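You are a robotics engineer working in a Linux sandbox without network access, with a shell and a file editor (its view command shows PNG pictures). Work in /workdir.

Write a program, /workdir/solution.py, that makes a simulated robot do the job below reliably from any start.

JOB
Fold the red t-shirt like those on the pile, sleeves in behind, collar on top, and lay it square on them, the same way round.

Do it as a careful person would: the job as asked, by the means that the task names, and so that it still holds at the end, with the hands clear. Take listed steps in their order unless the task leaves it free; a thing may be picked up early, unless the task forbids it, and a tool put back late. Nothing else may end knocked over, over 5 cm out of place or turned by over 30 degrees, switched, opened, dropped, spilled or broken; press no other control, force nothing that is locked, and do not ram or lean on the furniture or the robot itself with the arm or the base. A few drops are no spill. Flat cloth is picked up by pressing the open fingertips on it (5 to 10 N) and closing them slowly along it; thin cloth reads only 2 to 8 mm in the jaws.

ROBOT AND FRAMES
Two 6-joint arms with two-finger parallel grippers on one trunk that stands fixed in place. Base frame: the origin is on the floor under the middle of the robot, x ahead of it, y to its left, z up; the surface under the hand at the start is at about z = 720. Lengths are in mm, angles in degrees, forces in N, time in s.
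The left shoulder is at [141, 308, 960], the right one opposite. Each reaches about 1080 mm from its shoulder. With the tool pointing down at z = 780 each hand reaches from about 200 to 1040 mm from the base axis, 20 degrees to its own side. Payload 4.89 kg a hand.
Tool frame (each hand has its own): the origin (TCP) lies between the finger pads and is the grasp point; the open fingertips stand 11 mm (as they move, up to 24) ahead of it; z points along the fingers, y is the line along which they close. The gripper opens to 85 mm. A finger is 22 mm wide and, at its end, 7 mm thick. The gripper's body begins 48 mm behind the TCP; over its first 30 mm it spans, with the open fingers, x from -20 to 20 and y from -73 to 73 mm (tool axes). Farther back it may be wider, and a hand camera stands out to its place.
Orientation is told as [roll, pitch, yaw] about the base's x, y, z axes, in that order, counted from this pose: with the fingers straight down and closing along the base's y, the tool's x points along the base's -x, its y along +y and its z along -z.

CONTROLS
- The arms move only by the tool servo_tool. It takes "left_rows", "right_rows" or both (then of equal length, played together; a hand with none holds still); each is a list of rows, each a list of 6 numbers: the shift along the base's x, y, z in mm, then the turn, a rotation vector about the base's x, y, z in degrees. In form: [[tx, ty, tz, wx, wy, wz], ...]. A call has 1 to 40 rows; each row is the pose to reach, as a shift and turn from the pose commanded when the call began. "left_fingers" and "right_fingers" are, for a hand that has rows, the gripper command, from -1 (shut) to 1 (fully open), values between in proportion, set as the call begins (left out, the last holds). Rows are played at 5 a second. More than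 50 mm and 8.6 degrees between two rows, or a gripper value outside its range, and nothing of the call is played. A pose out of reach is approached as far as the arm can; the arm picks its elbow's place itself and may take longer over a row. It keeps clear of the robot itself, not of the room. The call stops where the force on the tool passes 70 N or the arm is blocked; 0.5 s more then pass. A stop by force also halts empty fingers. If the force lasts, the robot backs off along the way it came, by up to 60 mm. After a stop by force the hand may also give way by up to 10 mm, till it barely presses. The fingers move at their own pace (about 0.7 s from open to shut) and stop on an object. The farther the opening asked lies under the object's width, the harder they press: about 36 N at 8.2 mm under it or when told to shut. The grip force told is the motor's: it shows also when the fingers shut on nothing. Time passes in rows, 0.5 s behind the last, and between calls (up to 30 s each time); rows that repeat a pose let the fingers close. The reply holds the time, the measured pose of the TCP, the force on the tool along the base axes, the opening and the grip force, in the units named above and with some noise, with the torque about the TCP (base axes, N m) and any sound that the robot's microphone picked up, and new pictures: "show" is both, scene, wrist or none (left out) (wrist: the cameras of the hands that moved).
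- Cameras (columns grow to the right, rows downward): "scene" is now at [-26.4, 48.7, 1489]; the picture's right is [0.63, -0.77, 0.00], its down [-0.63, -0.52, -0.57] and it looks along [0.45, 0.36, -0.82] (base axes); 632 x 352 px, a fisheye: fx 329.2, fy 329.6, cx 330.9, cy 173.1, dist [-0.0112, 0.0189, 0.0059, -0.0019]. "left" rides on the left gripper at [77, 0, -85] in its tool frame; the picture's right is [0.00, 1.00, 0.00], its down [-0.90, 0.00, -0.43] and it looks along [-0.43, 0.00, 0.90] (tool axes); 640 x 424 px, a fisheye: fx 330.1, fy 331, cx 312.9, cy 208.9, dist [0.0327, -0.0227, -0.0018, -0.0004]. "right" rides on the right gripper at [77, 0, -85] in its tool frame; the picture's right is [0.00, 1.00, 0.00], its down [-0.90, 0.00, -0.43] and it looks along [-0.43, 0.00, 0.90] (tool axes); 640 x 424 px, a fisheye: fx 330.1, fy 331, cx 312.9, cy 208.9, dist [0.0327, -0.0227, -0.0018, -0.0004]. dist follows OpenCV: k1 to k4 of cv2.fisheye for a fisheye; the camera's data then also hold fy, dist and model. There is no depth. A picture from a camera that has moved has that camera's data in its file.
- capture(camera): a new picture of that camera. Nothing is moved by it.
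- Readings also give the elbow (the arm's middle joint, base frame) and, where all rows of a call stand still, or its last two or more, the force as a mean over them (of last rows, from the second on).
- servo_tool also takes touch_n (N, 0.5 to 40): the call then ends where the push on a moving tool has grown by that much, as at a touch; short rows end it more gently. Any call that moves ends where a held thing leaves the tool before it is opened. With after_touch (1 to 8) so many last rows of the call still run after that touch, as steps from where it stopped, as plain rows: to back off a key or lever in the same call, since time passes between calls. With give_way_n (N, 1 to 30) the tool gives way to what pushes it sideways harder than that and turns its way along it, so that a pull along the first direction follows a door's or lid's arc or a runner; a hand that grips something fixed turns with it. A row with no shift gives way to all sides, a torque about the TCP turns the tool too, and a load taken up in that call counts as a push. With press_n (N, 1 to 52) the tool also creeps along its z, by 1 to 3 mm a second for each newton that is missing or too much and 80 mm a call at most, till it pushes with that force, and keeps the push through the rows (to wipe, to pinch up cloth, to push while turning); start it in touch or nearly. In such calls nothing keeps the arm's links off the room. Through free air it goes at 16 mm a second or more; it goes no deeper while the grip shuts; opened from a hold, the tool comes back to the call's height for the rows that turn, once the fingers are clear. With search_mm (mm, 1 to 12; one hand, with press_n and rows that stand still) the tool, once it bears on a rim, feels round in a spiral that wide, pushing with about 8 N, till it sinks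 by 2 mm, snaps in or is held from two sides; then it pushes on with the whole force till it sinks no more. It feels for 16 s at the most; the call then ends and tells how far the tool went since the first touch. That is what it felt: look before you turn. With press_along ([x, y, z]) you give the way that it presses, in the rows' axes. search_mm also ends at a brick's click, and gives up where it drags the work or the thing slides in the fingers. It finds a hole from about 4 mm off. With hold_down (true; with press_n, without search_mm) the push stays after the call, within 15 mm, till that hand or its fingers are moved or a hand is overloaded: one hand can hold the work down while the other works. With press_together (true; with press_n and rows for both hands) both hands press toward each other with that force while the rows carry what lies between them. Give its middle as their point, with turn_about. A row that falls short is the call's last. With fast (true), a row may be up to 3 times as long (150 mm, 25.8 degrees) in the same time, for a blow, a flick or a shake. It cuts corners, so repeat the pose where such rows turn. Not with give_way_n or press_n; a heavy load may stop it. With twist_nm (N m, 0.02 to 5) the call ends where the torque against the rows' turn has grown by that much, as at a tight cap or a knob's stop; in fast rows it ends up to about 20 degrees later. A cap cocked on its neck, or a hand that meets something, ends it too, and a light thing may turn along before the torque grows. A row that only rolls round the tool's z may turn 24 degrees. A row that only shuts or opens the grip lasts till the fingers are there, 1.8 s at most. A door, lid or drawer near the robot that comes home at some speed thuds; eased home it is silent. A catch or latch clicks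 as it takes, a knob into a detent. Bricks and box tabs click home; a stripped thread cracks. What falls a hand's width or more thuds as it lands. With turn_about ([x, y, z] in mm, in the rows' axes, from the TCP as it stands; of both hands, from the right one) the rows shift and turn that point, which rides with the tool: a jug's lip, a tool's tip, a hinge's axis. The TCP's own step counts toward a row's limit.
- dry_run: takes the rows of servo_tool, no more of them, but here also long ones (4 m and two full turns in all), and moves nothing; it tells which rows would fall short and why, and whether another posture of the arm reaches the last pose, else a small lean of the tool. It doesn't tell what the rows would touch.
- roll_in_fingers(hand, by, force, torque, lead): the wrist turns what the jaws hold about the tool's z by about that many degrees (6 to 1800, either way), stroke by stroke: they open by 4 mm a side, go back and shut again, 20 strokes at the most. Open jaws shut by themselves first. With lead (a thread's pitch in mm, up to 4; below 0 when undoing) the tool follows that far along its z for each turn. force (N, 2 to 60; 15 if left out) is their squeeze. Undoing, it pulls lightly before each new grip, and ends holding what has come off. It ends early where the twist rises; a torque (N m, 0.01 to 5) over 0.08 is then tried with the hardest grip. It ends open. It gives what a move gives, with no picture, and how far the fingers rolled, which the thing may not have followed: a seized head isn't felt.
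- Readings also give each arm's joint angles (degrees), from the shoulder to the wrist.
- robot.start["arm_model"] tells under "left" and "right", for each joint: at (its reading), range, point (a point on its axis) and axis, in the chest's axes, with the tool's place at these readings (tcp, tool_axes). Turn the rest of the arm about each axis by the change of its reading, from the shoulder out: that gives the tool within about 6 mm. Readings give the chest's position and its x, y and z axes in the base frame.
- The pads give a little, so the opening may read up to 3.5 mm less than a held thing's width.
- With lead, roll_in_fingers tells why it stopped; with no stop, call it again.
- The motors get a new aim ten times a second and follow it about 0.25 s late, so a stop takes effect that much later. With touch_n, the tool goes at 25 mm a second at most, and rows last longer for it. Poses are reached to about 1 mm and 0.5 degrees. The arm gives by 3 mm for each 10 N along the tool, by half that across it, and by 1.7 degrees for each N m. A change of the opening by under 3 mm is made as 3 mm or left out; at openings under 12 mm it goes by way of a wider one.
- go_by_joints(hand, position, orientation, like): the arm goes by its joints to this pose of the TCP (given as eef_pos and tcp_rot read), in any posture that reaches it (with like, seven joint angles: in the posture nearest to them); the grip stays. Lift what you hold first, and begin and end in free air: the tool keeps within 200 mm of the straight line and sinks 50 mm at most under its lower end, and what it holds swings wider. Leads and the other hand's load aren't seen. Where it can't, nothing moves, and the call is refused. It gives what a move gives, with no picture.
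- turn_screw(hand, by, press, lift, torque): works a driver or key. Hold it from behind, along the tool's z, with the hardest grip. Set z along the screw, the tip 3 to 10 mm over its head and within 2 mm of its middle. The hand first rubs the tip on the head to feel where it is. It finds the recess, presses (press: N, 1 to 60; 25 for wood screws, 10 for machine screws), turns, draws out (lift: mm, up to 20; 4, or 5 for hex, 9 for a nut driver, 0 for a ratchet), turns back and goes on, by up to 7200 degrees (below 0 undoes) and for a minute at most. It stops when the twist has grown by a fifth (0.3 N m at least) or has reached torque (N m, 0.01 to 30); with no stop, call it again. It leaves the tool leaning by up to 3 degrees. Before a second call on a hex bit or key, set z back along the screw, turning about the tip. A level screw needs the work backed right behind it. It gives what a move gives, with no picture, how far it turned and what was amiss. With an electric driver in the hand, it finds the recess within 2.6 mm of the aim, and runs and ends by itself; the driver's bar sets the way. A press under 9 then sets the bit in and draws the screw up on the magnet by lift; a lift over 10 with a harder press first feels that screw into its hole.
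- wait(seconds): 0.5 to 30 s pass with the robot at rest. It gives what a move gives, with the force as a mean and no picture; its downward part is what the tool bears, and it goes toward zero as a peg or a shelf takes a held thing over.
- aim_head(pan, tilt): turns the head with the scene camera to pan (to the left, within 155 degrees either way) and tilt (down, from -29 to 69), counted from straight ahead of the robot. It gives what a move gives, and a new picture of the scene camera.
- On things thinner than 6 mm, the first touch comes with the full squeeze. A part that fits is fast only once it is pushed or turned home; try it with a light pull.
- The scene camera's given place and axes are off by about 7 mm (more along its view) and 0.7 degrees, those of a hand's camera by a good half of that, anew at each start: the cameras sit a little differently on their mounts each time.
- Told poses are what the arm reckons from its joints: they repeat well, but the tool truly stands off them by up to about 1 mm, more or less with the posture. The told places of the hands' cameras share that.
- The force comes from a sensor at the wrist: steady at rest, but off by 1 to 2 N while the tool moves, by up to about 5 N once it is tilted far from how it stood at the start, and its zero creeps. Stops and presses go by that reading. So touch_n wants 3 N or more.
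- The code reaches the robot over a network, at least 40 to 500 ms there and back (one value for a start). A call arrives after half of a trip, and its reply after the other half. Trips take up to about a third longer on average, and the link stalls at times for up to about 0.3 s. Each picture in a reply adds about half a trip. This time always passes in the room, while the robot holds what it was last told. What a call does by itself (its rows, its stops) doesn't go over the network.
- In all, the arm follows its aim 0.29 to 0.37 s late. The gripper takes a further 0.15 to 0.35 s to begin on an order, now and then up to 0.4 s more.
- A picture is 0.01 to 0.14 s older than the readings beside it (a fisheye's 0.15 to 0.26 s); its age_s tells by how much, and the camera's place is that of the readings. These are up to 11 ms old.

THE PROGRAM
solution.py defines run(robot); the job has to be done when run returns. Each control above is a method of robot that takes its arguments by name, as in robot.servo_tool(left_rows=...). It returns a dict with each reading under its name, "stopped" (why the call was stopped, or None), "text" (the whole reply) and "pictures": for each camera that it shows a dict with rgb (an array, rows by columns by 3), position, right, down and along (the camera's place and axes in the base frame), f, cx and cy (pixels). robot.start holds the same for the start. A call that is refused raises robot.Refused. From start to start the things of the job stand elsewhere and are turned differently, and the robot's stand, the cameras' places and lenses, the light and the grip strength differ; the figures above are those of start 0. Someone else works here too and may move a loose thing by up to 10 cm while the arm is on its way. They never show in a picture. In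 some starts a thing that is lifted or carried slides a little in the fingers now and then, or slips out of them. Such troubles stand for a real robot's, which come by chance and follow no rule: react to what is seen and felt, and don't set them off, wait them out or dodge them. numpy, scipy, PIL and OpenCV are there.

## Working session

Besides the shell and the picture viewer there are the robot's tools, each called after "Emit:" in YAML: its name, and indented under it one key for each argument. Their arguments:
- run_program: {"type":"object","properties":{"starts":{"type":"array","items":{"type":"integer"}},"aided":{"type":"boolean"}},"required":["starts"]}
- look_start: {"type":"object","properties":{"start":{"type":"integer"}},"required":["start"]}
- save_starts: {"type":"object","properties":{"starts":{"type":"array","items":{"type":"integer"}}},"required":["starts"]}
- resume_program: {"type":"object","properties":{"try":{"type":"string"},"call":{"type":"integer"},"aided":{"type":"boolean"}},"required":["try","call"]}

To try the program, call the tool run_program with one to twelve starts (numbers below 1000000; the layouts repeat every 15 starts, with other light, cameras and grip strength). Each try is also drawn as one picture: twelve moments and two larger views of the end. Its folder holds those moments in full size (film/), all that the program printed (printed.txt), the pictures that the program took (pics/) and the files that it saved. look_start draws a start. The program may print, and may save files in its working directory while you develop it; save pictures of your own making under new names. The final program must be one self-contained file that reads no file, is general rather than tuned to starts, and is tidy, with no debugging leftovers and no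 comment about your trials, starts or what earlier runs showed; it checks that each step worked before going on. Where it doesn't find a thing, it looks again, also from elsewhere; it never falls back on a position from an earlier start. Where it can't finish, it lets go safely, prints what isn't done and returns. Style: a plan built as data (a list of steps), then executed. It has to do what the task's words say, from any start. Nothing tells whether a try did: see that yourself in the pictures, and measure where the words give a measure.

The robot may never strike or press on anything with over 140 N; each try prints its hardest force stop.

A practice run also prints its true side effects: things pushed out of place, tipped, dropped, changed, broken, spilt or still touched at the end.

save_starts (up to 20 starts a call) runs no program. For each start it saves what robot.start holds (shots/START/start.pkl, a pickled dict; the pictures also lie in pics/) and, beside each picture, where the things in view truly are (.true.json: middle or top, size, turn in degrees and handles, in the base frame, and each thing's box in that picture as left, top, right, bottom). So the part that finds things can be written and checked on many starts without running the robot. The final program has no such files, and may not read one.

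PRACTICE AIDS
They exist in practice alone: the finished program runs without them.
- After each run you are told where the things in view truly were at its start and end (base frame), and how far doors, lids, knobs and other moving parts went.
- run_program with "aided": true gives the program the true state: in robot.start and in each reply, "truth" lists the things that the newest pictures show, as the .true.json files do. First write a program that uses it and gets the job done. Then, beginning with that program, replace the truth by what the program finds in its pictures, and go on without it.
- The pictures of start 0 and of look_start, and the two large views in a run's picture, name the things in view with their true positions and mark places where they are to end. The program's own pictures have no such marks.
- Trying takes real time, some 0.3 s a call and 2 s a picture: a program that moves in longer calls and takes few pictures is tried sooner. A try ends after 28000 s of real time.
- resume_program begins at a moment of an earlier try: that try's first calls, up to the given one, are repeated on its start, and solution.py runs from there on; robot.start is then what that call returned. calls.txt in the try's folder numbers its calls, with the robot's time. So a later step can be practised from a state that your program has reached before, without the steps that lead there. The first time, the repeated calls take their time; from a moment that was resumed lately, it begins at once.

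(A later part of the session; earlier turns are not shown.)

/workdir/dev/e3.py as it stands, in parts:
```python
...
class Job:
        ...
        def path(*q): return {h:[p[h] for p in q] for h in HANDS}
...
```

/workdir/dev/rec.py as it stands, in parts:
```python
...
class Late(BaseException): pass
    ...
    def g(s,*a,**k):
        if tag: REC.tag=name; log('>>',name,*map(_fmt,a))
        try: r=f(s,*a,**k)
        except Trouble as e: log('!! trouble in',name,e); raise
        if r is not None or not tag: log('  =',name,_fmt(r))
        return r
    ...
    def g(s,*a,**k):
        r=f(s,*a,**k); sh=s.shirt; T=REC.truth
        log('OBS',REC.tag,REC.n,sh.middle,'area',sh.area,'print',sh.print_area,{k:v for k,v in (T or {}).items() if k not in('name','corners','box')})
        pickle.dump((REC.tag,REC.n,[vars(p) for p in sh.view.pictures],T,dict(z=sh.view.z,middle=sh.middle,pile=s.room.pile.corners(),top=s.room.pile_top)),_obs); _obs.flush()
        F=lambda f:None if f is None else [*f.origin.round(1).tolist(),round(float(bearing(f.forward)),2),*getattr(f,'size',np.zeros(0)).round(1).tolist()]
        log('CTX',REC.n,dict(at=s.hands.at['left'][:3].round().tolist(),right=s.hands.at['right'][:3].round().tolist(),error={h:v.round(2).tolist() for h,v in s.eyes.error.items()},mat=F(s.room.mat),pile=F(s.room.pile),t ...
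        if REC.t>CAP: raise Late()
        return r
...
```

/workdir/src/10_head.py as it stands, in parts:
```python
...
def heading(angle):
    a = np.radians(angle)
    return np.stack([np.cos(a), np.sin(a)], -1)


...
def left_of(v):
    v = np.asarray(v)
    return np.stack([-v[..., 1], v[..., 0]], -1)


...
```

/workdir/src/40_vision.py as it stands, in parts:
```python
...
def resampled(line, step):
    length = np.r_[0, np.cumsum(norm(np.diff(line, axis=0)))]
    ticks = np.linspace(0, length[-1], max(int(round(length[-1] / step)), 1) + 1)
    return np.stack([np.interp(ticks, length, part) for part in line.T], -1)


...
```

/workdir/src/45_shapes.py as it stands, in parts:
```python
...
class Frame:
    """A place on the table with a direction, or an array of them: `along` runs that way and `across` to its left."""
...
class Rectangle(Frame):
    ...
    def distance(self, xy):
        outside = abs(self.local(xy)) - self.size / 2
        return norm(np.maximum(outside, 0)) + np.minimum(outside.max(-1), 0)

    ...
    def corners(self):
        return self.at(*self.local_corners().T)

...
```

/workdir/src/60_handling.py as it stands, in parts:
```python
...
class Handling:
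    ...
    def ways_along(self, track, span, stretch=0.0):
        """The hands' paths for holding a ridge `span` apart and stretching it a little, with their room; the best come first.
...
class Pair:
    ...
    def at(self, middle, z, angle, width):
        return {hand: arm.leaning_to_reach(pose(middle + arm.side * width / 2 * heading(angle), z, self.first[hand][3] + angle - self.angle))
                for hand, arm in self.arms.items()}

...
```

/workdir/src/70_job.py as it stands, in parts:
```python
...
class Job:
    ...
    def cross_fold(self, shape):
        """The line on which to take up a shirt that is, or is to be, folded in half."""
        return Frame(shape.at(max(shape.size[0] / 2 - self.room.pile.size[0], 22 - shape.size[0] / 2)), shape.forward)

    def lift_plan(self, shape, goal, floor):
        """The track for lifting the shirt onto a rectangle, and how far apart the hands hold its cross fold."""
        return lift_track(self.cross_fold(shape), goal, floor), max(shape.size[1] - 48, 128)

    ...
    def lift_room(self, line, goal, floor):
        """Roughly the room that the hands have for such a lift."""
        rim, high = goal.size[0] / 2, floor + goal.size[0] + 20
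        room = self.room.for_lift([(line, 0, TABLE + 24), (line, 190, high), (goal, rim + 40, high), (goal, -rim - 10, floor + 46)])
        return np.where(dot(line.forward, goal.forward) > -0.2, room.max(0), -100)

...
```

```bash
cd /workdir && cat > dev/k15.py <<'EOF'
import sys; sys.path.insert(0,"/workdir/dev"); from h3 import *
np.set_printoptions(precision=0,suppress=True,linewidth=200)
J=job(11); R=J.room; P=R.pile
sh=Rectangle(Frame((345,-158),heading(-23)).at(200,-25),heading(-23),430,187.); line=J.cross_fold(sh)
for ang in (-45,-30,-15,0):
    print('heading',ang,' x:',list(range(380,621,40)))
    for y in range(-420,-601,-40):
        row=[]
        for x in range(380,621,40):
            G=Rectangle((x,y),heading(ang),229.,189.); o=J.handling.ways_along(*J.lift_plan(sh,G,762)); r,g=o[0]
            clear=min(sh.distance(resampled(np.vstack([G.corners(),G.corners()[:1]]),10)))
            row.append(f"{r:4.0f}/{J.lift_room(line,G,762):4.0f} {g['right'][-1,4:]@G.forward:2.0f},{g['right'][-1,4:]@left_of(G.forward):3.0f}{'*' if clear<25 else ' '}")
        print(y,' | '.join(row))
G=Rectangle((440,-520),heading(-30),229.,189.); o=J.handling.ways_along(*J.lift_plan(sh,G,762)); why(J,o[0][1])
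EOF
python3 dev/k15.py
```

```text
heading -45  x: [380, 420, 460, 500, 540, 580, 620]
-420    6/ -58 -4,-19* |   13/ -27 -9, -5* |   12/   9 -2, -3* |   13/  13 12, -3* |   -9/ -10 26, -3* |  -33/ -34 28, -0* |  -58/ -58 28, -0*
-460    9/ -64 -11,-15* |   14/ -30 -11, -3* |    1/   0  6, -9* |  -20/ -21 17,-12* |  -43/ -43 22, -6* |  -66/ -66 28, -0* |  -90/ -90 28, -0*
-500    1/ -58 -13, -9  |  -15/ -27  1, -9  |  -34/ -35 15,-10* |  -55/ -55 16,-10* |  -76/ -77 22, -5* |  -99/ -99 28, -0* | -122/-122 28, -0*
-540  -33/ -47 -15, -6  |  -51/ -51 -0, -7  |  -69/ -70 14, -8  |  -89/ -90 14, -8  | -110/-111 21, -4  | -132/-132 28, -0* | -155/-155 28, -0*
-580  -70/ -70 -2, -3  |  -87/ -87 13, -5  | -105/-105 13, -6  | -124/-125 13, -7  | -145/-145 21, -4  | -166/-166 28, -0  | -188/-188 28, -0 
heading -30  x: [380, 420, 460, 500, 540, 580, 620]
-420   14/ -72 -13,-21* |   14/ -35 -10, -6* |   13/   1  0, -8* |   13/  15  7, -4* |   14/  15 18, -6* |   -5/  -6 25, -2* |  -31/ -32 28,  0*
-460   12/ -67 -15,-17  |   13/ -32 -11,  4* |   14/   3 -4, -1* |   10/  10  3, -5* |  -13/ -14 13, -7* |  -37/ -38 21, -3* |  -62/ -63 28,  0*
-500    9/ -51 -16,-14  |   13/ -24 -8,  7  |   -2/  -3 -4, -1  |  -23/ -24 13, -4  |  -46/ -47 13, -5* |  -69/ -70 20, -3* |  -94/ -94 28,  0*
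-540   -2/ -42 -16,-11  |  -17/ -18 -8, -0  |  -37/ -37 -2, -2  |  -57/ -58 12, -2  |  -79/ -80 16, -2  | -102/-103 24, -1  | -126/-126 28,  0*
-580  -38/ -45 -12,-10  |  -53/ -53 -4,  0  |  -72/ -73 12,  0  |  -92/ -93 12, -1  | -113/-114 16, -1  | -135/-136 24, -1  | -158/-159 28,  0 
heading -15  x: [380, 420, 460, 500, 540, 580, 620]
-420    6/ -62 -16,-14* |   13/ -29 -12,  7* |   16/   6 -4, -1* |   12/  13  0,  0* |   14/  15 10, -1* |   12/  16 20, -1* |    4/   3 28, -0*
-460   -5/ -52 -16,-10  |    7/ -21 -8,  9* |   13/  14 -0,  8* |   13/  16  0,  0* |   13/  13 14, -0* |   -1/  -2 20, -1* |  -27/ -28 28, -0*
-500  -21/ -65 -15, -8  |    9/ -19 -8, -2  |   12/   5 -0,  8  |   13/  14  0,  0  |   -9/ -10 14, -0* |  -33/ -34 24,  0* |  -58/ -59 28, -0*
-540  -30/ -69 -7,  8  |   -2/ -28 -4, -3  |    2/  -5  0,  0  |  -19/ -20 10,  1  |  -42/ -43 14, -0  |  -65/ -66 24,  1  |  -90/ -90 28, -0 
-580  -38/ -67  0,  4  |  -20/ -31  0, -4  |  -32/ -43  0,  0  |  -53/ -57 14, -0  |  -75/ -76 24,  1  |  -98/ -99 28, -0  | -122/-123 28, -0 
heading 0  x: [380, 420, 460, 500, 540, 580, 620]
-420  -34/ -62 -15, -7* |    3/ -18 -8, -2* |   17/  -5  0,  8* |   16/   4  0,  8* |   17/  11 14,  8* |   10/  16 14,  0* |   10/  15 28,  0*
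-460  -50/ -75 -14, -4* |  -15/ -33 -7, -9* |    9/ -16 -0, -4* |   12/  -6  0,  8* |   17/   2  0,  8* |   12/   4  0,  0* |   12/ -15 28,  8*
-500  -54/ -81 -13, -2  |  -25/ -44 -3, -2  |   -1/ -25 -0, -4* |   12/ -15  0,  8* |   12/ -16  0,  0* |    9/ -33  0,  0* |  -17/ -50 28,  0*
-540  -66/ -80 -6, 14  |  -36/ -47  0,  4  |  -16/ -33 -0,-12  |    9/ -39  0,  8  |    1/ -54  0,  0  |  -23/ -69 14,  0* |  -48/ -86 28,  0*
-580  -71/ -71 -8, 13  |  -54/ -55  0,  4  |  -30/ -65 -0, -4  |  -11/ -77  0,  8  |  -32/ -91  0,  0  |  -58/-106 28,  0  |  -80/-122 28,  0 
    left reach [141  78  26  27  26  13  24  18  -9  -9  -9  -8  12  17  21  20  15  23  13  19  24  36] 
      wall [ 88  68  46  34  63 100 125 147 153 153 153 148 175 181 187 195 203 202 202 183 162 129] 
      lean [ 0  0  4 20 28 32 44 56 64 64 64 64 60 48 40 32 24 20 12  8  4  0]
    right reach [161 204 204 204 204 204 204 204 201 201 201 201 200 198 195 193 178 143 107  71  35  17] 
      wall [125 189 267 229 207 186 165 144 123 123 123 123 149 175 201 202 179 156 133 109  86  65] 
      lean [0 0 0 0 0 0 0 0 0 0 0 0 0 0 0 0 0 0 0 0 0 4]
      gaps [35 35 43 63 76 81 92 96 98 98 98 98 97 95 92 85 70 60 44 38 33 17] (np.int64(21), np.int64(6), np.int64(7))
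```

```bash
cd /workdir && python3 dev/build.py dev/y4.py "022_start17:121" && sed -i 's/^def trial(robot,J,c):\n//' solution.py && tail -12 solution.py | cut -c1-200
```

```text
CTX=[{'at': [566.0, 7.0, 1220.0], 'right': [644.0, -312.0, 1220.0], 'error': {'left': [-4.96, 2.15], 'right': [3.32, 0.46]}, 'mat': [481.9, -349.6, 45.18, 1194.7, 805.4], 'pile': [381.3, -683.1, -54.9
ARM_MODEL={'left': {'at': [-35.72, -5.08, 0.0, 119.76, 114.74, 90.03, -35.73], 'range': [[-170.0, 170.0], [-95.0, 112.0], [0.0, 0.0], [2.0, 164.0], [-66.0, 273.0], [-170.0, 170.0], [-175.0, 175.0]], '
VAR={}
def run(robot):
    robot=Rec(robot); J,c=resumed(robot); VAR.update(c['var']); guarded(lambda:trial(robot,J,c))
def trial(robot,J,c):
    J.look(np.array(c['near']),z=c['z']); steps=plan(J); left=carry_out(J,steps[:VAR.get('until',9)],VAR.get('step',4)); print([s.name for s in left])
    log('FINAL',_fmt(J.room.pile))
CAP=VAR.get('cap',1e9)
_put=Handling.put_down
def _stop(s): _put(s); raise Late()
Handling.put_down=_stop
```

Emit:
resume_program:
  try: "022_start17"
  call: 124
  aided: true

```text
start 17: the program ran to its end; ended at 358 s after 51 calls; force stops 0; side effects: none; picture: runs/024_start17/film.png
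truly, at the start (base frame, mm): red t-shirt middle [587.0, -317.0, 746.0], its own corners (two of the hem, then the upper outer ends) [[601.0, -330.0, 721.0], [589.0, -264.0, 721.0], [581.0, -223.0, 725.0], [624.0, -409.0, 721.0]], the middle of its top edge [626.0, -209.0, 721.0], 24% lying open; folded teal t-shirt middle [384.0, -684.0, 751.0], turned -145.0 degrees; folded yellow t-shirt middle [382.0, -683.0, 730.0], turned -147.0 degrees
truly, at the end (base frame, mm): red t-shirt middle [372.0, -673.0, 773.0], its own corners (two of the hem, then the upper outer ends) [[463.0, -708.0, 774.0], [390.0, -788.0, 764.0], [422.0, -713.0, 776.0], [388.0, -706.0, 772.0]], the middle of its top edge [453.0, -746.0, 763.0], 31% lying open
[]
t 357.4
```

```bash
cd /workdir && cut -c1-260 runs/024_start17/log.txt
```

```text
#1 [1] t=254.4 n=0 seconds=0.5 
context {'at': [566.0, 7.0, 1220.0], 'right': [644.0, -312.0, 1220.0], 'error': {'left': [-4.96, 2.15], 'right': [3.32, 0.46]}, 'mat': [481.9, -349.6, 45.18, 1194.7, 805.4], 'pile': [381.3, -683.1, -54.97, 226.6, 188.6], 'top': 760.1000365540392, 'near': [717.
#2 [5] t=256.9 n=8 left=1.0 right=1.0  |l 564 5 1219.5 r -18 -10 -16 F -0 -0 1 w85.3 |r 639 -313 1220.1 r 11 6 -18 F 1 0 -0 w85.3
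OBS start 4 [ 718. -231.] area 42752.0 print 4828.0 {'centre': [709.0, -232.0, 734.0], 'top_z': 756.0, 'own_corners': [[780.0, -172.0, 735.0], [806.0, -260.0, 723.0], [764.0, -201.0, 732.0], [735.0, -241.0, 737.0]], 'lies_open': 0.31, 'neck': [821.0, -198.0, 7
CTX 4 {'at': [563.0, 5.0, 1220.0], 'right': [639.0, -313.0, 1220.0], 'error': {'left': [-4.96, 2.15], 'right': [3.32, 0.46]}, 'mat': [481.9, -349.6, -44.82, 805.4, 1194.7], 'pile': [381.3, -683.1, -54.97, 226.6, 188.6], 'top': 760.1000365540392, 'near': [718.0
>> stack
#5 [12] t=259.6 n=8 left=1.0 right=1.0  |l 473 300 1219.3 r -0 0 -16 F -0 -1 0 w85.3 |r 358 -664 1130.1 r 0 6 -39 F 1 0 -0 w85.3
  = pile R([ 381.  -682.4] -55.0 [226.6 188.5])
  = folded R([ 719.2 -230.1] 10.5 [229.4 199. ])
>> lift R([ 719.2 -230.1] 10.5 [229.4 199. ]) R([ 381.  -682.4] -55.0 [226.6 188.5]) 760.10
  = lift False
>> route_to_berth R([ 719.2 -230.1] 10.5 [229.4 199. ])
  = route_to_berth [[ 557.4 -519.7]
 [ 419.9 -323. ]]
>> shove_pile [ 557.4 -519.7]
  push R([ 381.  -682.4] -55.0 [226.6 188.5]) -> R([ 557.4 -519.7] -39.6 [226.6 188.5]) (np.False_,)
#7 [22] t=264.2 n=9 right=1.0  |l 473 299 1219.3 r -0 0 -16 F -1 0 0 w85.3 |r 268 -761 850.3 r -0 18 -145 F 1 -0 -0 w85.3
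#8 [23] t=265.4 n=2   |r 268 -762 783.5 r -0 18 -145 F 1 0 -1 w85.3
#9 [27] t=268.0 n=9 touch_n=6  |r 268 -762 737.8 r -0 18 -145 F 2 -0 -1 w85.3
#10 [38] t=273.2 n=22   |r 469 -626 738.1 r 0 18 -130 F 1 0 -1 w85.3
#11 [40] t=274.6 n=3   |r 470 -626 849.7 r 0 18 -130 F 1 -0 -1 w85.3
#12 [44] t=277.4 n=10 left=1.0 right=1.0  |l 473 300 1219.3 r -0 0 -16 F -0 -0 -0 w85.3 |r 527 -514 1130.9 r -0 5 -11 F -0 0 -0 w85.3
  = pile R([ 545.9 -527.6] -37.8 [226.7 188.6])
>> shove_pile [ 419.9 -323. ]
  push R([ 545.9 -527.6] -37.8 [226.7 188.6]) -> R([ 408.4 -331.1] -72.2 [226.7 188.6]) (np.False_,)
#14 [48] t=279.8 n=7 right=1.0  |l 473 300 1220.0 r -0 0 -16 F -1 -0 0 w85.3 |r 668 -622 849.7 r 0 0 -38 F -0 0 0 w85.3
#15 [49] t=281.0 n=2   |r 669 -622 780.8 r 0 -0 -38 F 1 0 -0 w85.3
#16 [52] t=283.6 n=9 touch_n=6  |r 668 -622 735.3 r 0 -0 -38 F 0 -0 0 w85.3
#17 [65] t=289.0 n=23   |r 456 -478 735.6 r 0 0 -72 F 0 1 0 w85.3
#18 [67] t=290.4 n=3   |r 455 -478 849.4 r 0 0 -72 F 0 0 -1 w85.3
#19 [70] t=292.8 n=8 left=1.0 right=1.0  |l 473 300 1219.9 r -0 0 -16 F 0 -1 -0 w85.3 |r 410 -331 1130.2 r -0 10 14 F -1 -0 0 w85.3
  = pile R([ 414.  -332.2] -70.7 [228.8 188.7])
  = folded R([ 719.2 -230.1] 10.5 [229.4 199. ])
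>> lift R([ 719.2 -230.1] 10.5 [229.4 199. ]) R([ 414.  -332.2] -70.7 [228.8 188.7]) 760.10
#21 [76] t=297.2 n=10 left=0.32 right=0.32  |l 615 -173 808.2 r 0 0 -79 F -0 0 0 w55.9 |r 642 -321 808.5 r 0 0 100 F -1 0 -0 w56.4
   dry: every row is in reach
  = can_follow True
  = has_moved False
  = has_moved False
#24 [85] t=298.6 n=1   |l 615 -173 762.5 r 0 0 -79 F -0 0 0 w55.9 |r 642 -321 763.2 r 0 0 100 F 0 -0 -0 w56.4
#25 [100] t=300.4 n=6 touch_n=6 touch |l 616 -173 747.4 r 0 0 -79 F -1 -0 3 w56.4
#26 [113] t=302.3 n=6 touch_n=6 touch |r 643 -321 747.6 r 0 -0 100 F -0 0 3 w56.4
#27 [141] t=305.3 n=1 left=-1.0 right=-1.0  |l 616 -174 751.2 r 0 -0 -79 F 1 -0 7 w7.3 |r 644 -322 751.2 r -0 0 100 F 0 -2 10 w8.4
#28 [243] t=314.1 n=40   |l 480 -293 869.5 r 19 0 -160 F 0 -0 -0 w6.8 |r 338 -344 867.8 r -18 0 19 F -1 -0 -0 w7.3
#29 [260] t=315.6 n=4   |l 452 -214 803.9 r 28 0 -161 F 1 -1 0 w6.8 |r 310 -265 802.2 r -28 0 19 F -2 -1 -1 w7.3
#30 [281] t=318.8 n=9 left=-0.29 right=-0.29  |l 439 -176 893.5 r 28 0 -161 F 0 -0 1 w30.0 |r 296 -226 892.4 r -28 0 19 F -1 -0 -1 w30.0
  = lift True
#31 [284] t=322.6 n=10 left=1.0 right=1.0  |l 390 -133 1220.4 r -15 -3 -38 F -0 -1 0 w85.3 |r 392 -352 1218.8 r 4 11 -38 F 0 0 -1 w84.8
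OBS lift 33 [ 412.  -320.2] area 43964.0 print 4808.0 {'centre': [407.0, -319.0, 773.0], 'top_z': 794.0, 'own_corners': [[478.0, -388.0, 777.0], [378.0, -432.0, 764.0], [438.0, -377.0, 778.0], [409.0, -358.0, 773.0]], 'lies_open': 0.31, 'neck': [453.0, -416.0,
CTX 33 {'at': [391.0, -133.0, 1220.0], 'right': [392.0, -352.0, 1220.0], 'error': {'left': [-4.96, 2.15], 'right': [3.32, 0.46]}, 'mat': [481.9, -349.6, -44.82, 805.4, 1194.7], 'pile': [414.0, -332.2, -70.74, 228.8, 188.7], 'top': 760.1000365540392, 'near': [4
>> return_pile
>> shove_pile [ 545.9 -527.6]
  push R([ 414.  -332.2] -70.7 [228.8 188.7]) -> R([ 545.9 -527.6] -41.2 [228.8 188.7]) (np.True_,)
#34 [290] t=326.2 n=12 right=1.0  |l 472 300 1220.1 r -0 -0 -16 F -1 -1 0 w85.3 |r 362 -183 848.6 r 0 18 109 F -1 -0 0 w84.8
#35 [291] t=327.4 n=2   |r 362 -183 781.9 r 0 18 109 F -0 -0 0 w84.8
#36 [293] t=330.0 n=9 touch_n=6  |r 362 -183 736.9 r 0 18 109 F -1 -0 -0 w84.8
#37 [330] t=335.3 n=22   |r 427 -423 736.9 r 0 18 139 F 0 -0 -1 w84.8
#38 [332] t=336.7 n=3   |r 426 -423 848.6 r 0 18 139 F -0 0 -1 w84.8
#39 [335] t=339.8 n=11 left=1.0 right=1.0  |l 454 -65 1220.2 r -16 -16 -37 F 0 -0 0 w85.3 |r 441 -543 1157.9 r 10 -3 -14 F 1 0 -1 w84.8
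#40 [336] t=341.2 n=3   |l 414 -140 1220.0 r -18 -20 -41 F 0 -0 1 w85.3 |r 439 -567 1219.0 r 12 6 -44 F 1 1 -1 w84.8
OBS shove_pile 42 [ 535.9 -520.6] area 44308.0 print 5544.0 {'centre': [532.0, -518.0, 773.0], 'top_z': 792.0, 'own_corners': [[621.0, -558.0, 774.0], [544.0, -634.0, 764.0], [581.0, -561.0, 776.0], [547.0, -553.0, 772.0]], 'lies_open': 0.31, 'neck': [609.0, -
CTX 42 {'at': [415.0, -140.0, 1220.0], 'right': [440.0, -567.0, 1220.0], 'error': {'left': [-4.96, 2.15], 'right': [3.32, 0.46]}, 'mat': [481.9, -349.6, -44.82, 805.4, 1194.7], 'pile': [545.9, -527.6, -41.24, 228.8, 188.7], 'top': 760.1000365540392, 'near': [5
>> shove_pile [ 381.  -682.4]
  push R([ 543.6 -526.4] -51.0 [228.8 188.7]) -> R([ 381.  -682.4] -41.3 [228.8 188.7]) (np.True_,)
#43 [341] t=344.3 n=9 right=1.0  |l 472 300 1219.6 r -0 0 -16 F -0 0 0 w85.3 |r 652 -438 848.7 r 0 36 39 F -2 -0 2 w84.8
#44 [343] t=345.5 n=2   |r 652 -438 783.5 r 0 36 39 F -2 -0 2 w84.8
#45 [344] t=348.1 n=9 touch_n=6  |r 652 -439 738.1 r 0 36 39 F -2 -0 2 w84.8
#46 [378] t=353.2 n=21   |r 473 -578 738.0 r 0 36 48 F -2 -0 2 w84.8
#47 [380] t=354.6 n=3   |r 473 -578 848.3 r 0 36 48 F -2 -1 1 w84.8
#48 [383] t=357.4 n=10 left=1.0 right=1.0  |l 301 -202 1219.9 r -15 -26 -57 F 0 -0 1 w85.3 |r 282 -709 1219.1 r 11 8 -60 F 1 -0 -1 w84.8
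OBS shove_pile 50 [ 376.  -675.4] area 44088.0 print 5280.0 {'centre': [372.0, -673.0, 773.0], 'top_z': 792.0, 'own_corners': [[463.0, -708.0, 774.0], [390.0, -788.0, 764.0], [422.0, -713.0, 776.0], [388.0, -706.0, 772.0]], 'lies_open': 0.31, 'neck': [453.0, -
CTX 50 {'at': [302.0, -202.0, 1220.0], 'right': [283.0, -709.0, 1220.0], 'error': {'left': [-4.96, 2.15], 'right': [3.32, 0.46]}, 'mat': [481.9, -349.6, -44.82, 805.4, 1194.7], 'pile': [381.0, -682.4, -41.34, 228.8, 188.7], 'top': 760.1000365540392, 'near': [3
>> inspect
  = folded R([ 376.6 -676.9] -46.2 [216.9 211.2])
FINAL R([ 384.3 -680.1] -48.7 [228.8 188.7])
TRUTH {'red t-shirt': ([372.0, -673.0, 773.0], None), 'folded teal t-shirt': ([389.0, -671.0, 751.0], -139.0), 'folded yellow t-shirt': ([385.0, -667.0, 730.0], -142.0), 'frog game leaflet': ([-36.0, -1003.0, 853.0], -135.0)}
```

View /workdir/runs/024_start17/film.png

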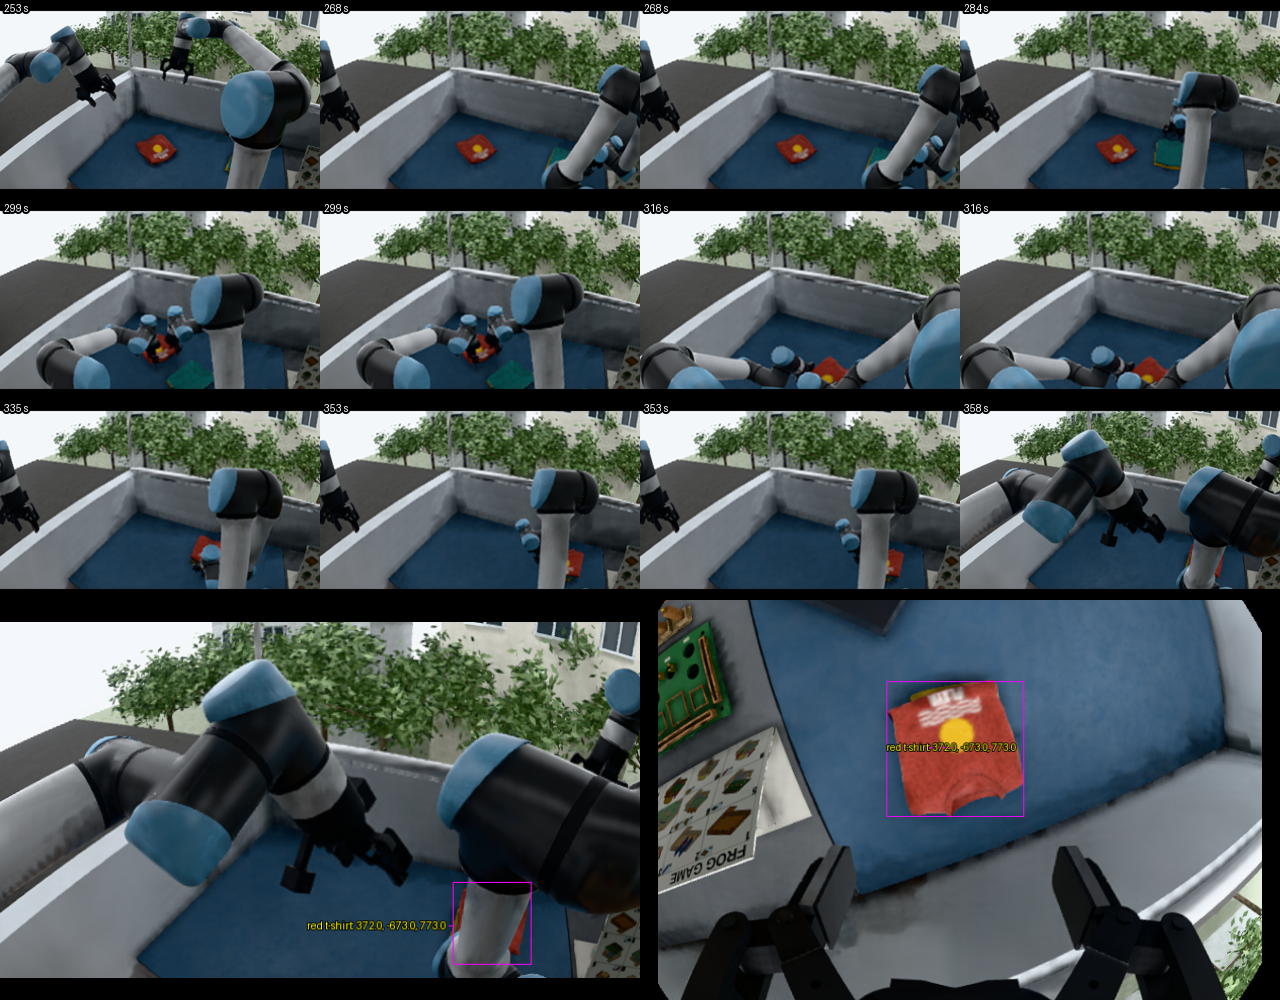

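```bash
cd /workdir && wc -l src/* && cat src/10_head.py src/20_arm.py src/30_motion.py
```

```text
  122 src/10_head.py
  149 src/20_arm.py
  107 src/30_motion.py
  127 src/40_vision.py
  210 src/45_shapes.py
  198 src/50_eyes.py
  312 src/60_handling.py
  373 src/70_job.py
 1598 total
"""Fold a crumpled red t-shirt and lay it square on the pile of folded ones.

Lengths are in mm and angles in degrees, in the robot's base frame. A hand's pose is
[x, y, z, yaw, lean x, lean y]: the lean is how far, and which way, the fingers point off the vertical.
"""
import collections
import contextlib
import copy
import itertools

import cv2
import numpy as np
from scipy import ndimage, optimize
from scipy.spatial import cKDTree
from scipy.spatial.transform import Rotation

HANDS = ("left", "right")
TABLE = 720.0            # about the height of the work surface
WALL_TOP = 1060.0        # the walls behind the mat and to its left are this high
CLUTTER_TOP = 830.0      # to its right lie things up to this height, and behind them stands a card that leans back
PLATE_FRONT = 170.0      # the plate that carries the arms ends here ...
PLATE_SIDE = 580.0       # ... and here,
PLATE_TOP = 800.0        # and is this high
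LOOK_Z = 1220.0          # the hands look down from this height
HOVER_Z = 850.0          # and travel no lower than this
OPEN = 85.0              # the jaws' widest opening
FINGER = 22.0            # a finger's width


class Trouble(Exception):
    """A step did not work out."""


class Missed(Trouble):
    """The shirt was not picked up, so the step can be begun again."""


class NoRoom(Trouble):
    """The hands can't make this move."""


def other(hand):
    return HANDS[hand == "left"]


# ---------------------------------------------------------------- geometry

def norm(v):
    return np.sqrt(dot(v, v))


def unit(v):
    v = np.asarray(v, float)
    return v / (norm(v)[..., None] + 1e-9)


def heading(angle):
    a = np.radians(angle)
    return np.stack([np.cos(a), np.sin(a)], -1)


def bearing(v):
    v = np.asarray(v)
    return np.degrees(np.arctan2(v[..., 1], v[..., 0]))


def left_of(v):
    v = np.asarray(v)
    return np.stack([-v[..., 1], v[..., 0]], -1)


def dot(a, b):
    return np.einsum("...i,...i", a, b)


def wrap(angle, period=360.0):
    return (angle + period / 2) % period - period / 2


def pose(xy, z, yaw, lean=(0.0, 0.0)):
    """A pose, or an array of them if any argument is an array."""
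    xy, lean = np.asarray(xy, float), np.asarray(lean, float)
    return np.stack(np.broadcast_arrays(xy[..., 0], xy[..., 1], z, yaw, lean[..., 0], lean[..., 1]), -1)


def raised(p, z):
    return pose(p[..., :2], z, p[..., 3], p[..., 4:])


def tool_axes(p):
    """The tool's x, y and z at a pose, as the columns of a matrix."""
    way, (cos, sin) = unit(p[..., 4:]), np.split(heading(norm(p[..., 4:])), 2, -1)
    tilt = np.concatenate([(cos - 1) * way, sin], -1)
    level = [np.concatenate([v, 0 * sin], -1) + dot(v, way)[..., None] * tilt
             for v in (-heading(p[..., 3]), heading(p[..., 3] + 90))]
    return np.stack([*level, np.concatenate([sin * way, -cos], -1)], -1)


def tips_of(p, opening=0.0):
    """The place between the fingertips at a pose."""
    return p[..., :3] + fingertip_reach(opening) * tool_axes(p)[..., 2]


def with_tips_at(xy, z, yaw, lean=(0.0, 0.0), opening=0.0):
    p = pose(xy, z, yaw, lean)
    p[..., :3] += p[..., :3] - tips_of(p, opening)
    return p


def pose_from_reading(position, angles, yaw_near):
    turn = Rotation.from_euler("xyz", angles, degrees=True)
    down = turn.apply([0, 0, -1])
    lean = unit(down[:2]) * np.degrees(np.arccos(np.clip(-down[2], -1, 1)))
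    upright = Rotation.from_rotvec([lean[1], -lean[0], 0], degrees=True).inv() * turn
    yaw = bearing(upright.apply([1, 0, 0]))
    return pose(position[:2], position[2], yaw_near + wrap(yaw - yaw_near), lean)


def fingertip_reach(opening):
    """How far the fingertips stand ahead of the TCP."""
    return 24.0 - 13.0 * (opening / OPEN) ** 2


# ---------------------------------------------------------------- arms

class Arm:
    """Where an arm's parts are for a given hand pose, in the elbow-up posture."""

    HAND_BALLS = np.array([[0, 0, 0, 22], [0, 38, -55, 32], [0, -38, -55, 32], [0, 0, -110, 45],
                           [77, 0, -95, 35], [0, 0, -175, 42], [0, 0, -252, 47]], float)
    RADII = np.r_[HAND_BALLS[:, 3], 50, 62, 66, 66, 66, 85, 85, 85, 85, 93]

    def __init__(self, model, chest):
        at = np.array(model["point"], float)
        self.base = at[0] + chest
        self.side = np.sign(at[0, 1])
        axis = np.array(model["axis"][1], float)
        self.offset = abs((at[5] - at[0]) @ axis)
        in_plane = at - np.outer(at @ axis, axis)
        self.upper, self.fore = norm(in_plane[3] - in_plane[1]), norm(in_plane[4] - in_plane[3])
        self.wrist = norm(at[6] - at[5]) / np.sqrt(2)
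        self.tool = self.wrist + norm(np.array(model["tcp"]) - at[6])

    def azimuth(self, xy):
        """The direction of the arm's plane with the wrist over this place."""
        v = np.asarray(xy) - self.base[:2]
        return bearing(v) + self.side * np.degrees(np.arcsin(self.offset / np.maximum(norm(v), self.offset)))

    def balls(self, p):
        """The middles of balls that cover hand and arm, and the room left before the arm's limits."""
        axes = tool_axes(p)
        hand = p[..., None, :3] + self.HAND_BALLS[:, :3] @ np.swapaxes(axes, -1, -2)
        along = axes[..., 2]
        knuckle = p[..., :3] - self.tool * along
        azimuth = self.azimuth(knuckle[..., :2])
        flat = np.zeros(azimuth.shape + (1,))
        out = np.concatenate([heading(azimuth), flat], -1)
        across = np.concatenate([heading(azimuth + 90), flat], -1)
        link = unit(np.cross(along, across))
        inner = knuckle - self.wrist * link
        outer = inner + self.side * self.offset * across
        u, h = dot(outer - self.base, out), outer[..., 2] - self.base[2]
        span = np.hypot(u, h)
        rise = np.arctan2(h, u) + np.arccos(np.clip((self.upper ** 2 + span ** 2 - self.fore ** 2)
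                                                    / (2 * self.upper * span + 1e-9), -1, 1))
        elbow = self.base + self.upper * (out * np.cos(rise)[..., None] + np.sin(rise)[..., None] * [0, 0, 1])
        beside = -self.side * self.offset * across
        arm = np.stack([inner, outer] + [outer + (elbow - outer) * s for s in (0.25, 0.5, 0.75, 1.0)]
                       + [self.base + beside + (elbow - self.base) * s for s in (1.0, 0.67, 0.33, 0.0)], -2)
        roll = np.degrees(np.arctan2(dot(np.cross(link, axes[..., 0]), along), -dot(link, axes[..., 0])))
        rough = p[..., 3] - azimuth
        roll = rough + wrap(roll - rough)
        room = np.minimum.reduce([self.upper + self.fore - 15 - span, span - 150, u - 90, 3 * (168 - abs(roll)),
                                  3 * (68 - np.degrees(np.arcsin(np.minimum(abs(dot(along, across)), 1))))])
        return np.concatenate([hand, arm], -2), room

    def leaning_to_reach(self, poses):
        """Poses with the hand leaning about its fingertips, outward or inward, as far as it takes to be within reach."""
        p = np.array(poses, float).reshape(-1, 6)
        far, tips, short = norm(p[:, :2] - self.base[:2]) > 450, tips_of(p), np.arange(len(p))
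        step = np.where(far, 4, -4)[:, None] * unit(p[:, :2] - self.base[:2])
        for turn in range(18):
            short = short[(self.balls(p[short])[1] < 12) & (norm(p[short, 4:]) < 60) & (far[short] | (turn < 4))]
            if not len(short):
                break
            p[short, 4:] += step[short]
            p[short, :3] += tips[short] - tips_of(p[short])
        return p.reshape(np.shape(poses))


class Room:
    """The mat, what stands round it and the pile on it: how much room they leave for hands and cloth."""

    def __init__(self, arms):
        self.arms = arms
        self.middle = np.array([600.0, 0.0])
        self.mat = self.pile = None
        self.pile_top = TABLE

    def set_mat(self, mat):
        """Keep the mat, facing across its short way and away from the robot."""
        across = mat.forward if mat.size[0] < mat.size[1] else left_of(mat.forward)
        self.mat, self.middle = mat.facing(across * dot(across, mat.origin)), mat.origin

    def on_mat(self, xy):
        """How far a place lies inside the part of the mat that is in front of the robot."""
        return np.minimum(-self.mat.distance(xy), np.maximum(xy[..., 0] - PLATE_FRONT, abs(xy[..., 1]) - PLATE_SIDE))

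    def for_cloth(self, xy):
        """The distance from a place to the nearest thing that cloth should not lie on."""
        return np.minimum(self.on_mat(xy), self.pile.distance(xy) - 25)

    def floor(self, xy):
        """The highest thing that open fingers may meet at this place."""
        return self.pile_top if self.pile is not None and self.pile.distance(xy) < 65 else TABLE

    def rest_pose(self, hand, aside=0.0):
        arm = self.arms[hand]
        azimuth = bearing(self.middle - arm.base[:2]) + 45 * arm.side + aside
        return pose(arm.base[:2] + 430 * heading(azimuth), LOOK_Z, azimuth)

    def free(self, points):
        """The distance from points to the robot's plate and to what stands round the mat."""
        x, y, z = np.moveaxis(points, -1, 0)
        plate = np.maximum.reduce([x - PLATE_FRONT, abs(y) - PLATE_SIDE, z - PLATE_TOP])
        if self.mat is None:
            return plate
        (back, end), (along, across) = self.mat.size / 2, np.moveaxis(self.mat.local(points[..., :2]), -1, 0)
        clutter = np.minimum(z - CLUTTER_TOP, 0.45 * (z - TABLE) - 0.89 * (along - 20))
        round_mat = np.minimum.reduce([back - along, end - across, np.maximum(end + across, clutter)])
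        return np.minimum(plate, np.maximum(round_mat, z - WALL_TOP))

    def _round_arm(self, balls):
        margins = np.r_[np.zeros(7), np.full(5, 12)]
        room = (self.free(balls[..., :12, :]) - Arm.RADII[:12] - margins).min(-1)
        table = (balls[..., 1:, 2] - Arm.RADII[1:]).min(-1) - TABLE
        return np.minimum(room, 4 * table)

    def for_hands(self, poses):
        """The least room that the hands' poses leave, to the arms' limits, the walls and each other. A hand with none rests."""
        (left, left_reach), (right, right_reach) = (self.arms[hand].balls(poses.get(hand, self.rest_pose(hand))) for hand in HANDS)
        gaps = norm(left[..., :, None, :] - right[..., None, :, :]) - Arm.RADII[:, None] - Arm.RADII
        return np.min(np.broadcast_arrays(left_reach, right_reach, self._round_arm(left), self._round_arm(right),
                                          gaps.min((-1, -2)) - 10), 0)

    def for_two(self, places, z, period=180):
        """The room for two hands over two places, turned along the line between them, for both ways to share them."""
        rooms = []
        for hands in (HANDS, HANDS[::-1]):
            poses = {}
            for hand, xy, facing in zip(hands, places, places[::-1]):
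                azimuth = self.arms[hand].azimuth(xy)
                poses[hand] = pose(xy, z, azimuth + wrap(bearing(facing - xy) - azimuth, period))
                if z > HOVER_Z:
                    poses[hand] = self.arms[hand].leaning_to_reach(poses[hand])
            rooms.append(self.for_hands(poses))
        return np.array(rooms)

    def for_lift(self, stations):
        """Like for_two, for hands close together across a folded shirt, through stations of (frame, how far along, height)."""
        return np.min(np.broadcast_arrays(*(self.for_two([frame.at(along, 68), frame.at(along, -68)], z, 360)
                                            for frame, along, z in stations)), 0)

    def places(self, step=40.0, turn=15.0):
        """Places on the free part of the mat, each with every direction."""
        ticks = np.arange(-640.0, 641.0, step)
        xy = self.middle + np.stack(np.meshgrid(ticks, ticks), -1).reshape(-1, 2)
        xy = xy[self.for_cloth(xy) > 100]
        angles = np.arange(-180.0, 180.0, turn)
        return np.repeat(xy, len(angles), 0), np.tile(angles, len(xy))


# ---------------------------------------------------------------- motion

class Hands:
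    """Moves the two hands through poses and keeps their latest readings."""

    def __init__(self, robot):
        self.robot, self.reading = robot, robot.start
        chest = np.array(robot.start["chest position"], float)
        self.arms = {hand: Arm(robot.start["arm_model"][hand], chest) for hand in HANDS}
        self.room = Room(self.arms)
        self.at = {hand: self.measured(hand) for hand in HANDS}

    def measured(self, hand):
        joints = self.reading[hand + "_joint angles"]
        return pose_from_reading(self.reading[hand + "_eef_pos"], self.reading[hand + "_tcp_rot"],
                                 self.arms[hand].side * (joints[6] - joints[0]))

    def opening(self, hand):
        return self.reading[hand + "_gripper_width"]

    def rows(self, paths, speed, spin):
        """Poses at five a second along the paths, which have equally many waypoints."""
        ways = {hand: np.vstack([self.at[hand], path]) for hand, path in paths.items()}
        legs = np.stack([np.diff(way, axis=0) for way in ways.values()])
        turns = np.hypot(legs[..., 3], norm(legs[..., 4:]))
        times = np.maximum(norm(legs[..., :3]) / speed, turns / spin).max(0) * 5
        times = np.r_[0, np.cumsum(np.where(times < 0.01, 1.0, times))]
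        ticks = np.linspace(0, times[-1], int(np.ceil(times[-1] - 1e-6)) + 1)[1:]
        return {hand: np.stack([np.interp(ticks, times, part) for part in way.T], -1) for hand, way in ways.items()}

    def steps_to(self, hand, poses):
        """Poses as the shifts and turns that lead to them from where the hand is."""
        origin = self.at[hand]
        turn = Rotation.from_matrix(tool_axes(poses) @ tool_axes(origin).T).as_rotvec(degrees=True)
        return np.c_[poses[:, :3] - origin[:3], turn].round(3).tolist()

    def can_follow(self, paths):
        reply = self.robot.dry_run(**{hand + "_rows": self.steps_to(hand, path) for hand, path in paths.items()})
        return "would fall short" not in reply["text"]

    def move(self, paths, speed=240.0, spin=35.0, grips=None, **options):
        """Move along waypoints. Tells whether the move went to its end."""
        return self.play(self.rows(paths, speed, spin), grips, **options)

    def play(self, rows, grips=None, **options):
        count, first = len(next(iter(rows.values()))), 0
        while first < count:
            turned = np.max([abs(way[first:first + 40, 3] - self.at[hand][3]) for hand, way in rows.items()], 0)
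            last = first + int(np.sum(np.maximum.accumulate(turned) < 160))
            call = dict(options)
            for hand, way in rows.items():
                call[hand + "_rows"] = self.steps_to(hand, way[first:last])
            for hand, opening in (grips or {}).items():
                call[hand + "_fingers"] = 2 * opening / OPEN - 1
            self.reading, grips = self.robot.servo_tool(**call), None
            astray = False
            for hand, way in rows.items():
                off = self.measured(hand) - way[last - 1]
                lost = norm(off[:3]) > 15 or norm(off[3:]) > 5
                pressed = "press_n" in options
                self.at[hand] = self.measured(hand) if lost or pressed or self.reading["stopped"] else way[last - 1]
                astray |= lost and not pressed
            if astray or self.reading["stopped"]:
                return False
            first = last
        return True

    def grip(self, grips, **options):
        self.move({hand: [self.at[hand]] for hand in grips}, grips=grips, **options)

    def swing(self, hand, start, goal, floor):
        """Waypoints from one pose to another: up to the floor, round the arm's base and down."""
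        arm = self.arms[hand]
        ends = [raised(p, max(p[2], floor)) for p in (start, goal)]
        share = np.linspace(0, 1, 7)
        way = ends[0] + np.outer(share, ends[1] - ends[0])
        radial = np.array([p[:2] - arm.base[:2] for p in ends])
        way[:, :2] = arm.base[:2] + (np.interp(share, (0, 1), norm(radial))[:, None]
                                     * heading(np.interp(share, (0, 1), bearing(radial))))
        way[1:-1] = arm.leaning_to_reach(way[1:-1])
        return np.vstack([way, goal])

    def travel(self, goals, grips=None):
        """Bring empty hands to poses, by the first of several routes that keeps them clear. A hand with none rests."""
        rest = {hand: self.room.rest_pose(hand) for hand in HANDS}
        goals = {**rest, **goals}
        routes = [[goals], *([{hand: goals[hand]} for hand in order] for order in (HANDS, HANDS[::-1])),
                  *([{b: rest[b]}, {a: goals[a]}, {b: goals[b]}] for a, b in (HANDS, HANDS[::-1])), [rest, goals]]
        best = None
        for route, floor in itertools.product(routes, (HOVER_Z, 1000.0)):
            at, legs, room = dict(self.at), [], np.inf
            for stage in route:
                legs.append({hand: self.swing(hand, at[hand], goal, floor) for hand, goal in stage.items()})
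                room = min(room, self.room.for_hands({**at, **legs[-1]})[:-1].min())
                at.update(stage)
            if best is None or room > best[0] + 3:
                best = room, legs
            if room > 5:
                break
        if best[0] < min(self.room.for_hands(self.at), 0) - 25:
            raise NoRoom("the hands have no clear way there")
        for leg in best[1]:
            opening = {hand: width for hand, width in (grips or {}).items() if hand in leg}
            if not self.move(leg, speed=400, spin=80, grips=opening, fast=True):
                raise Trouble("an arm did not get where it was sent")
```

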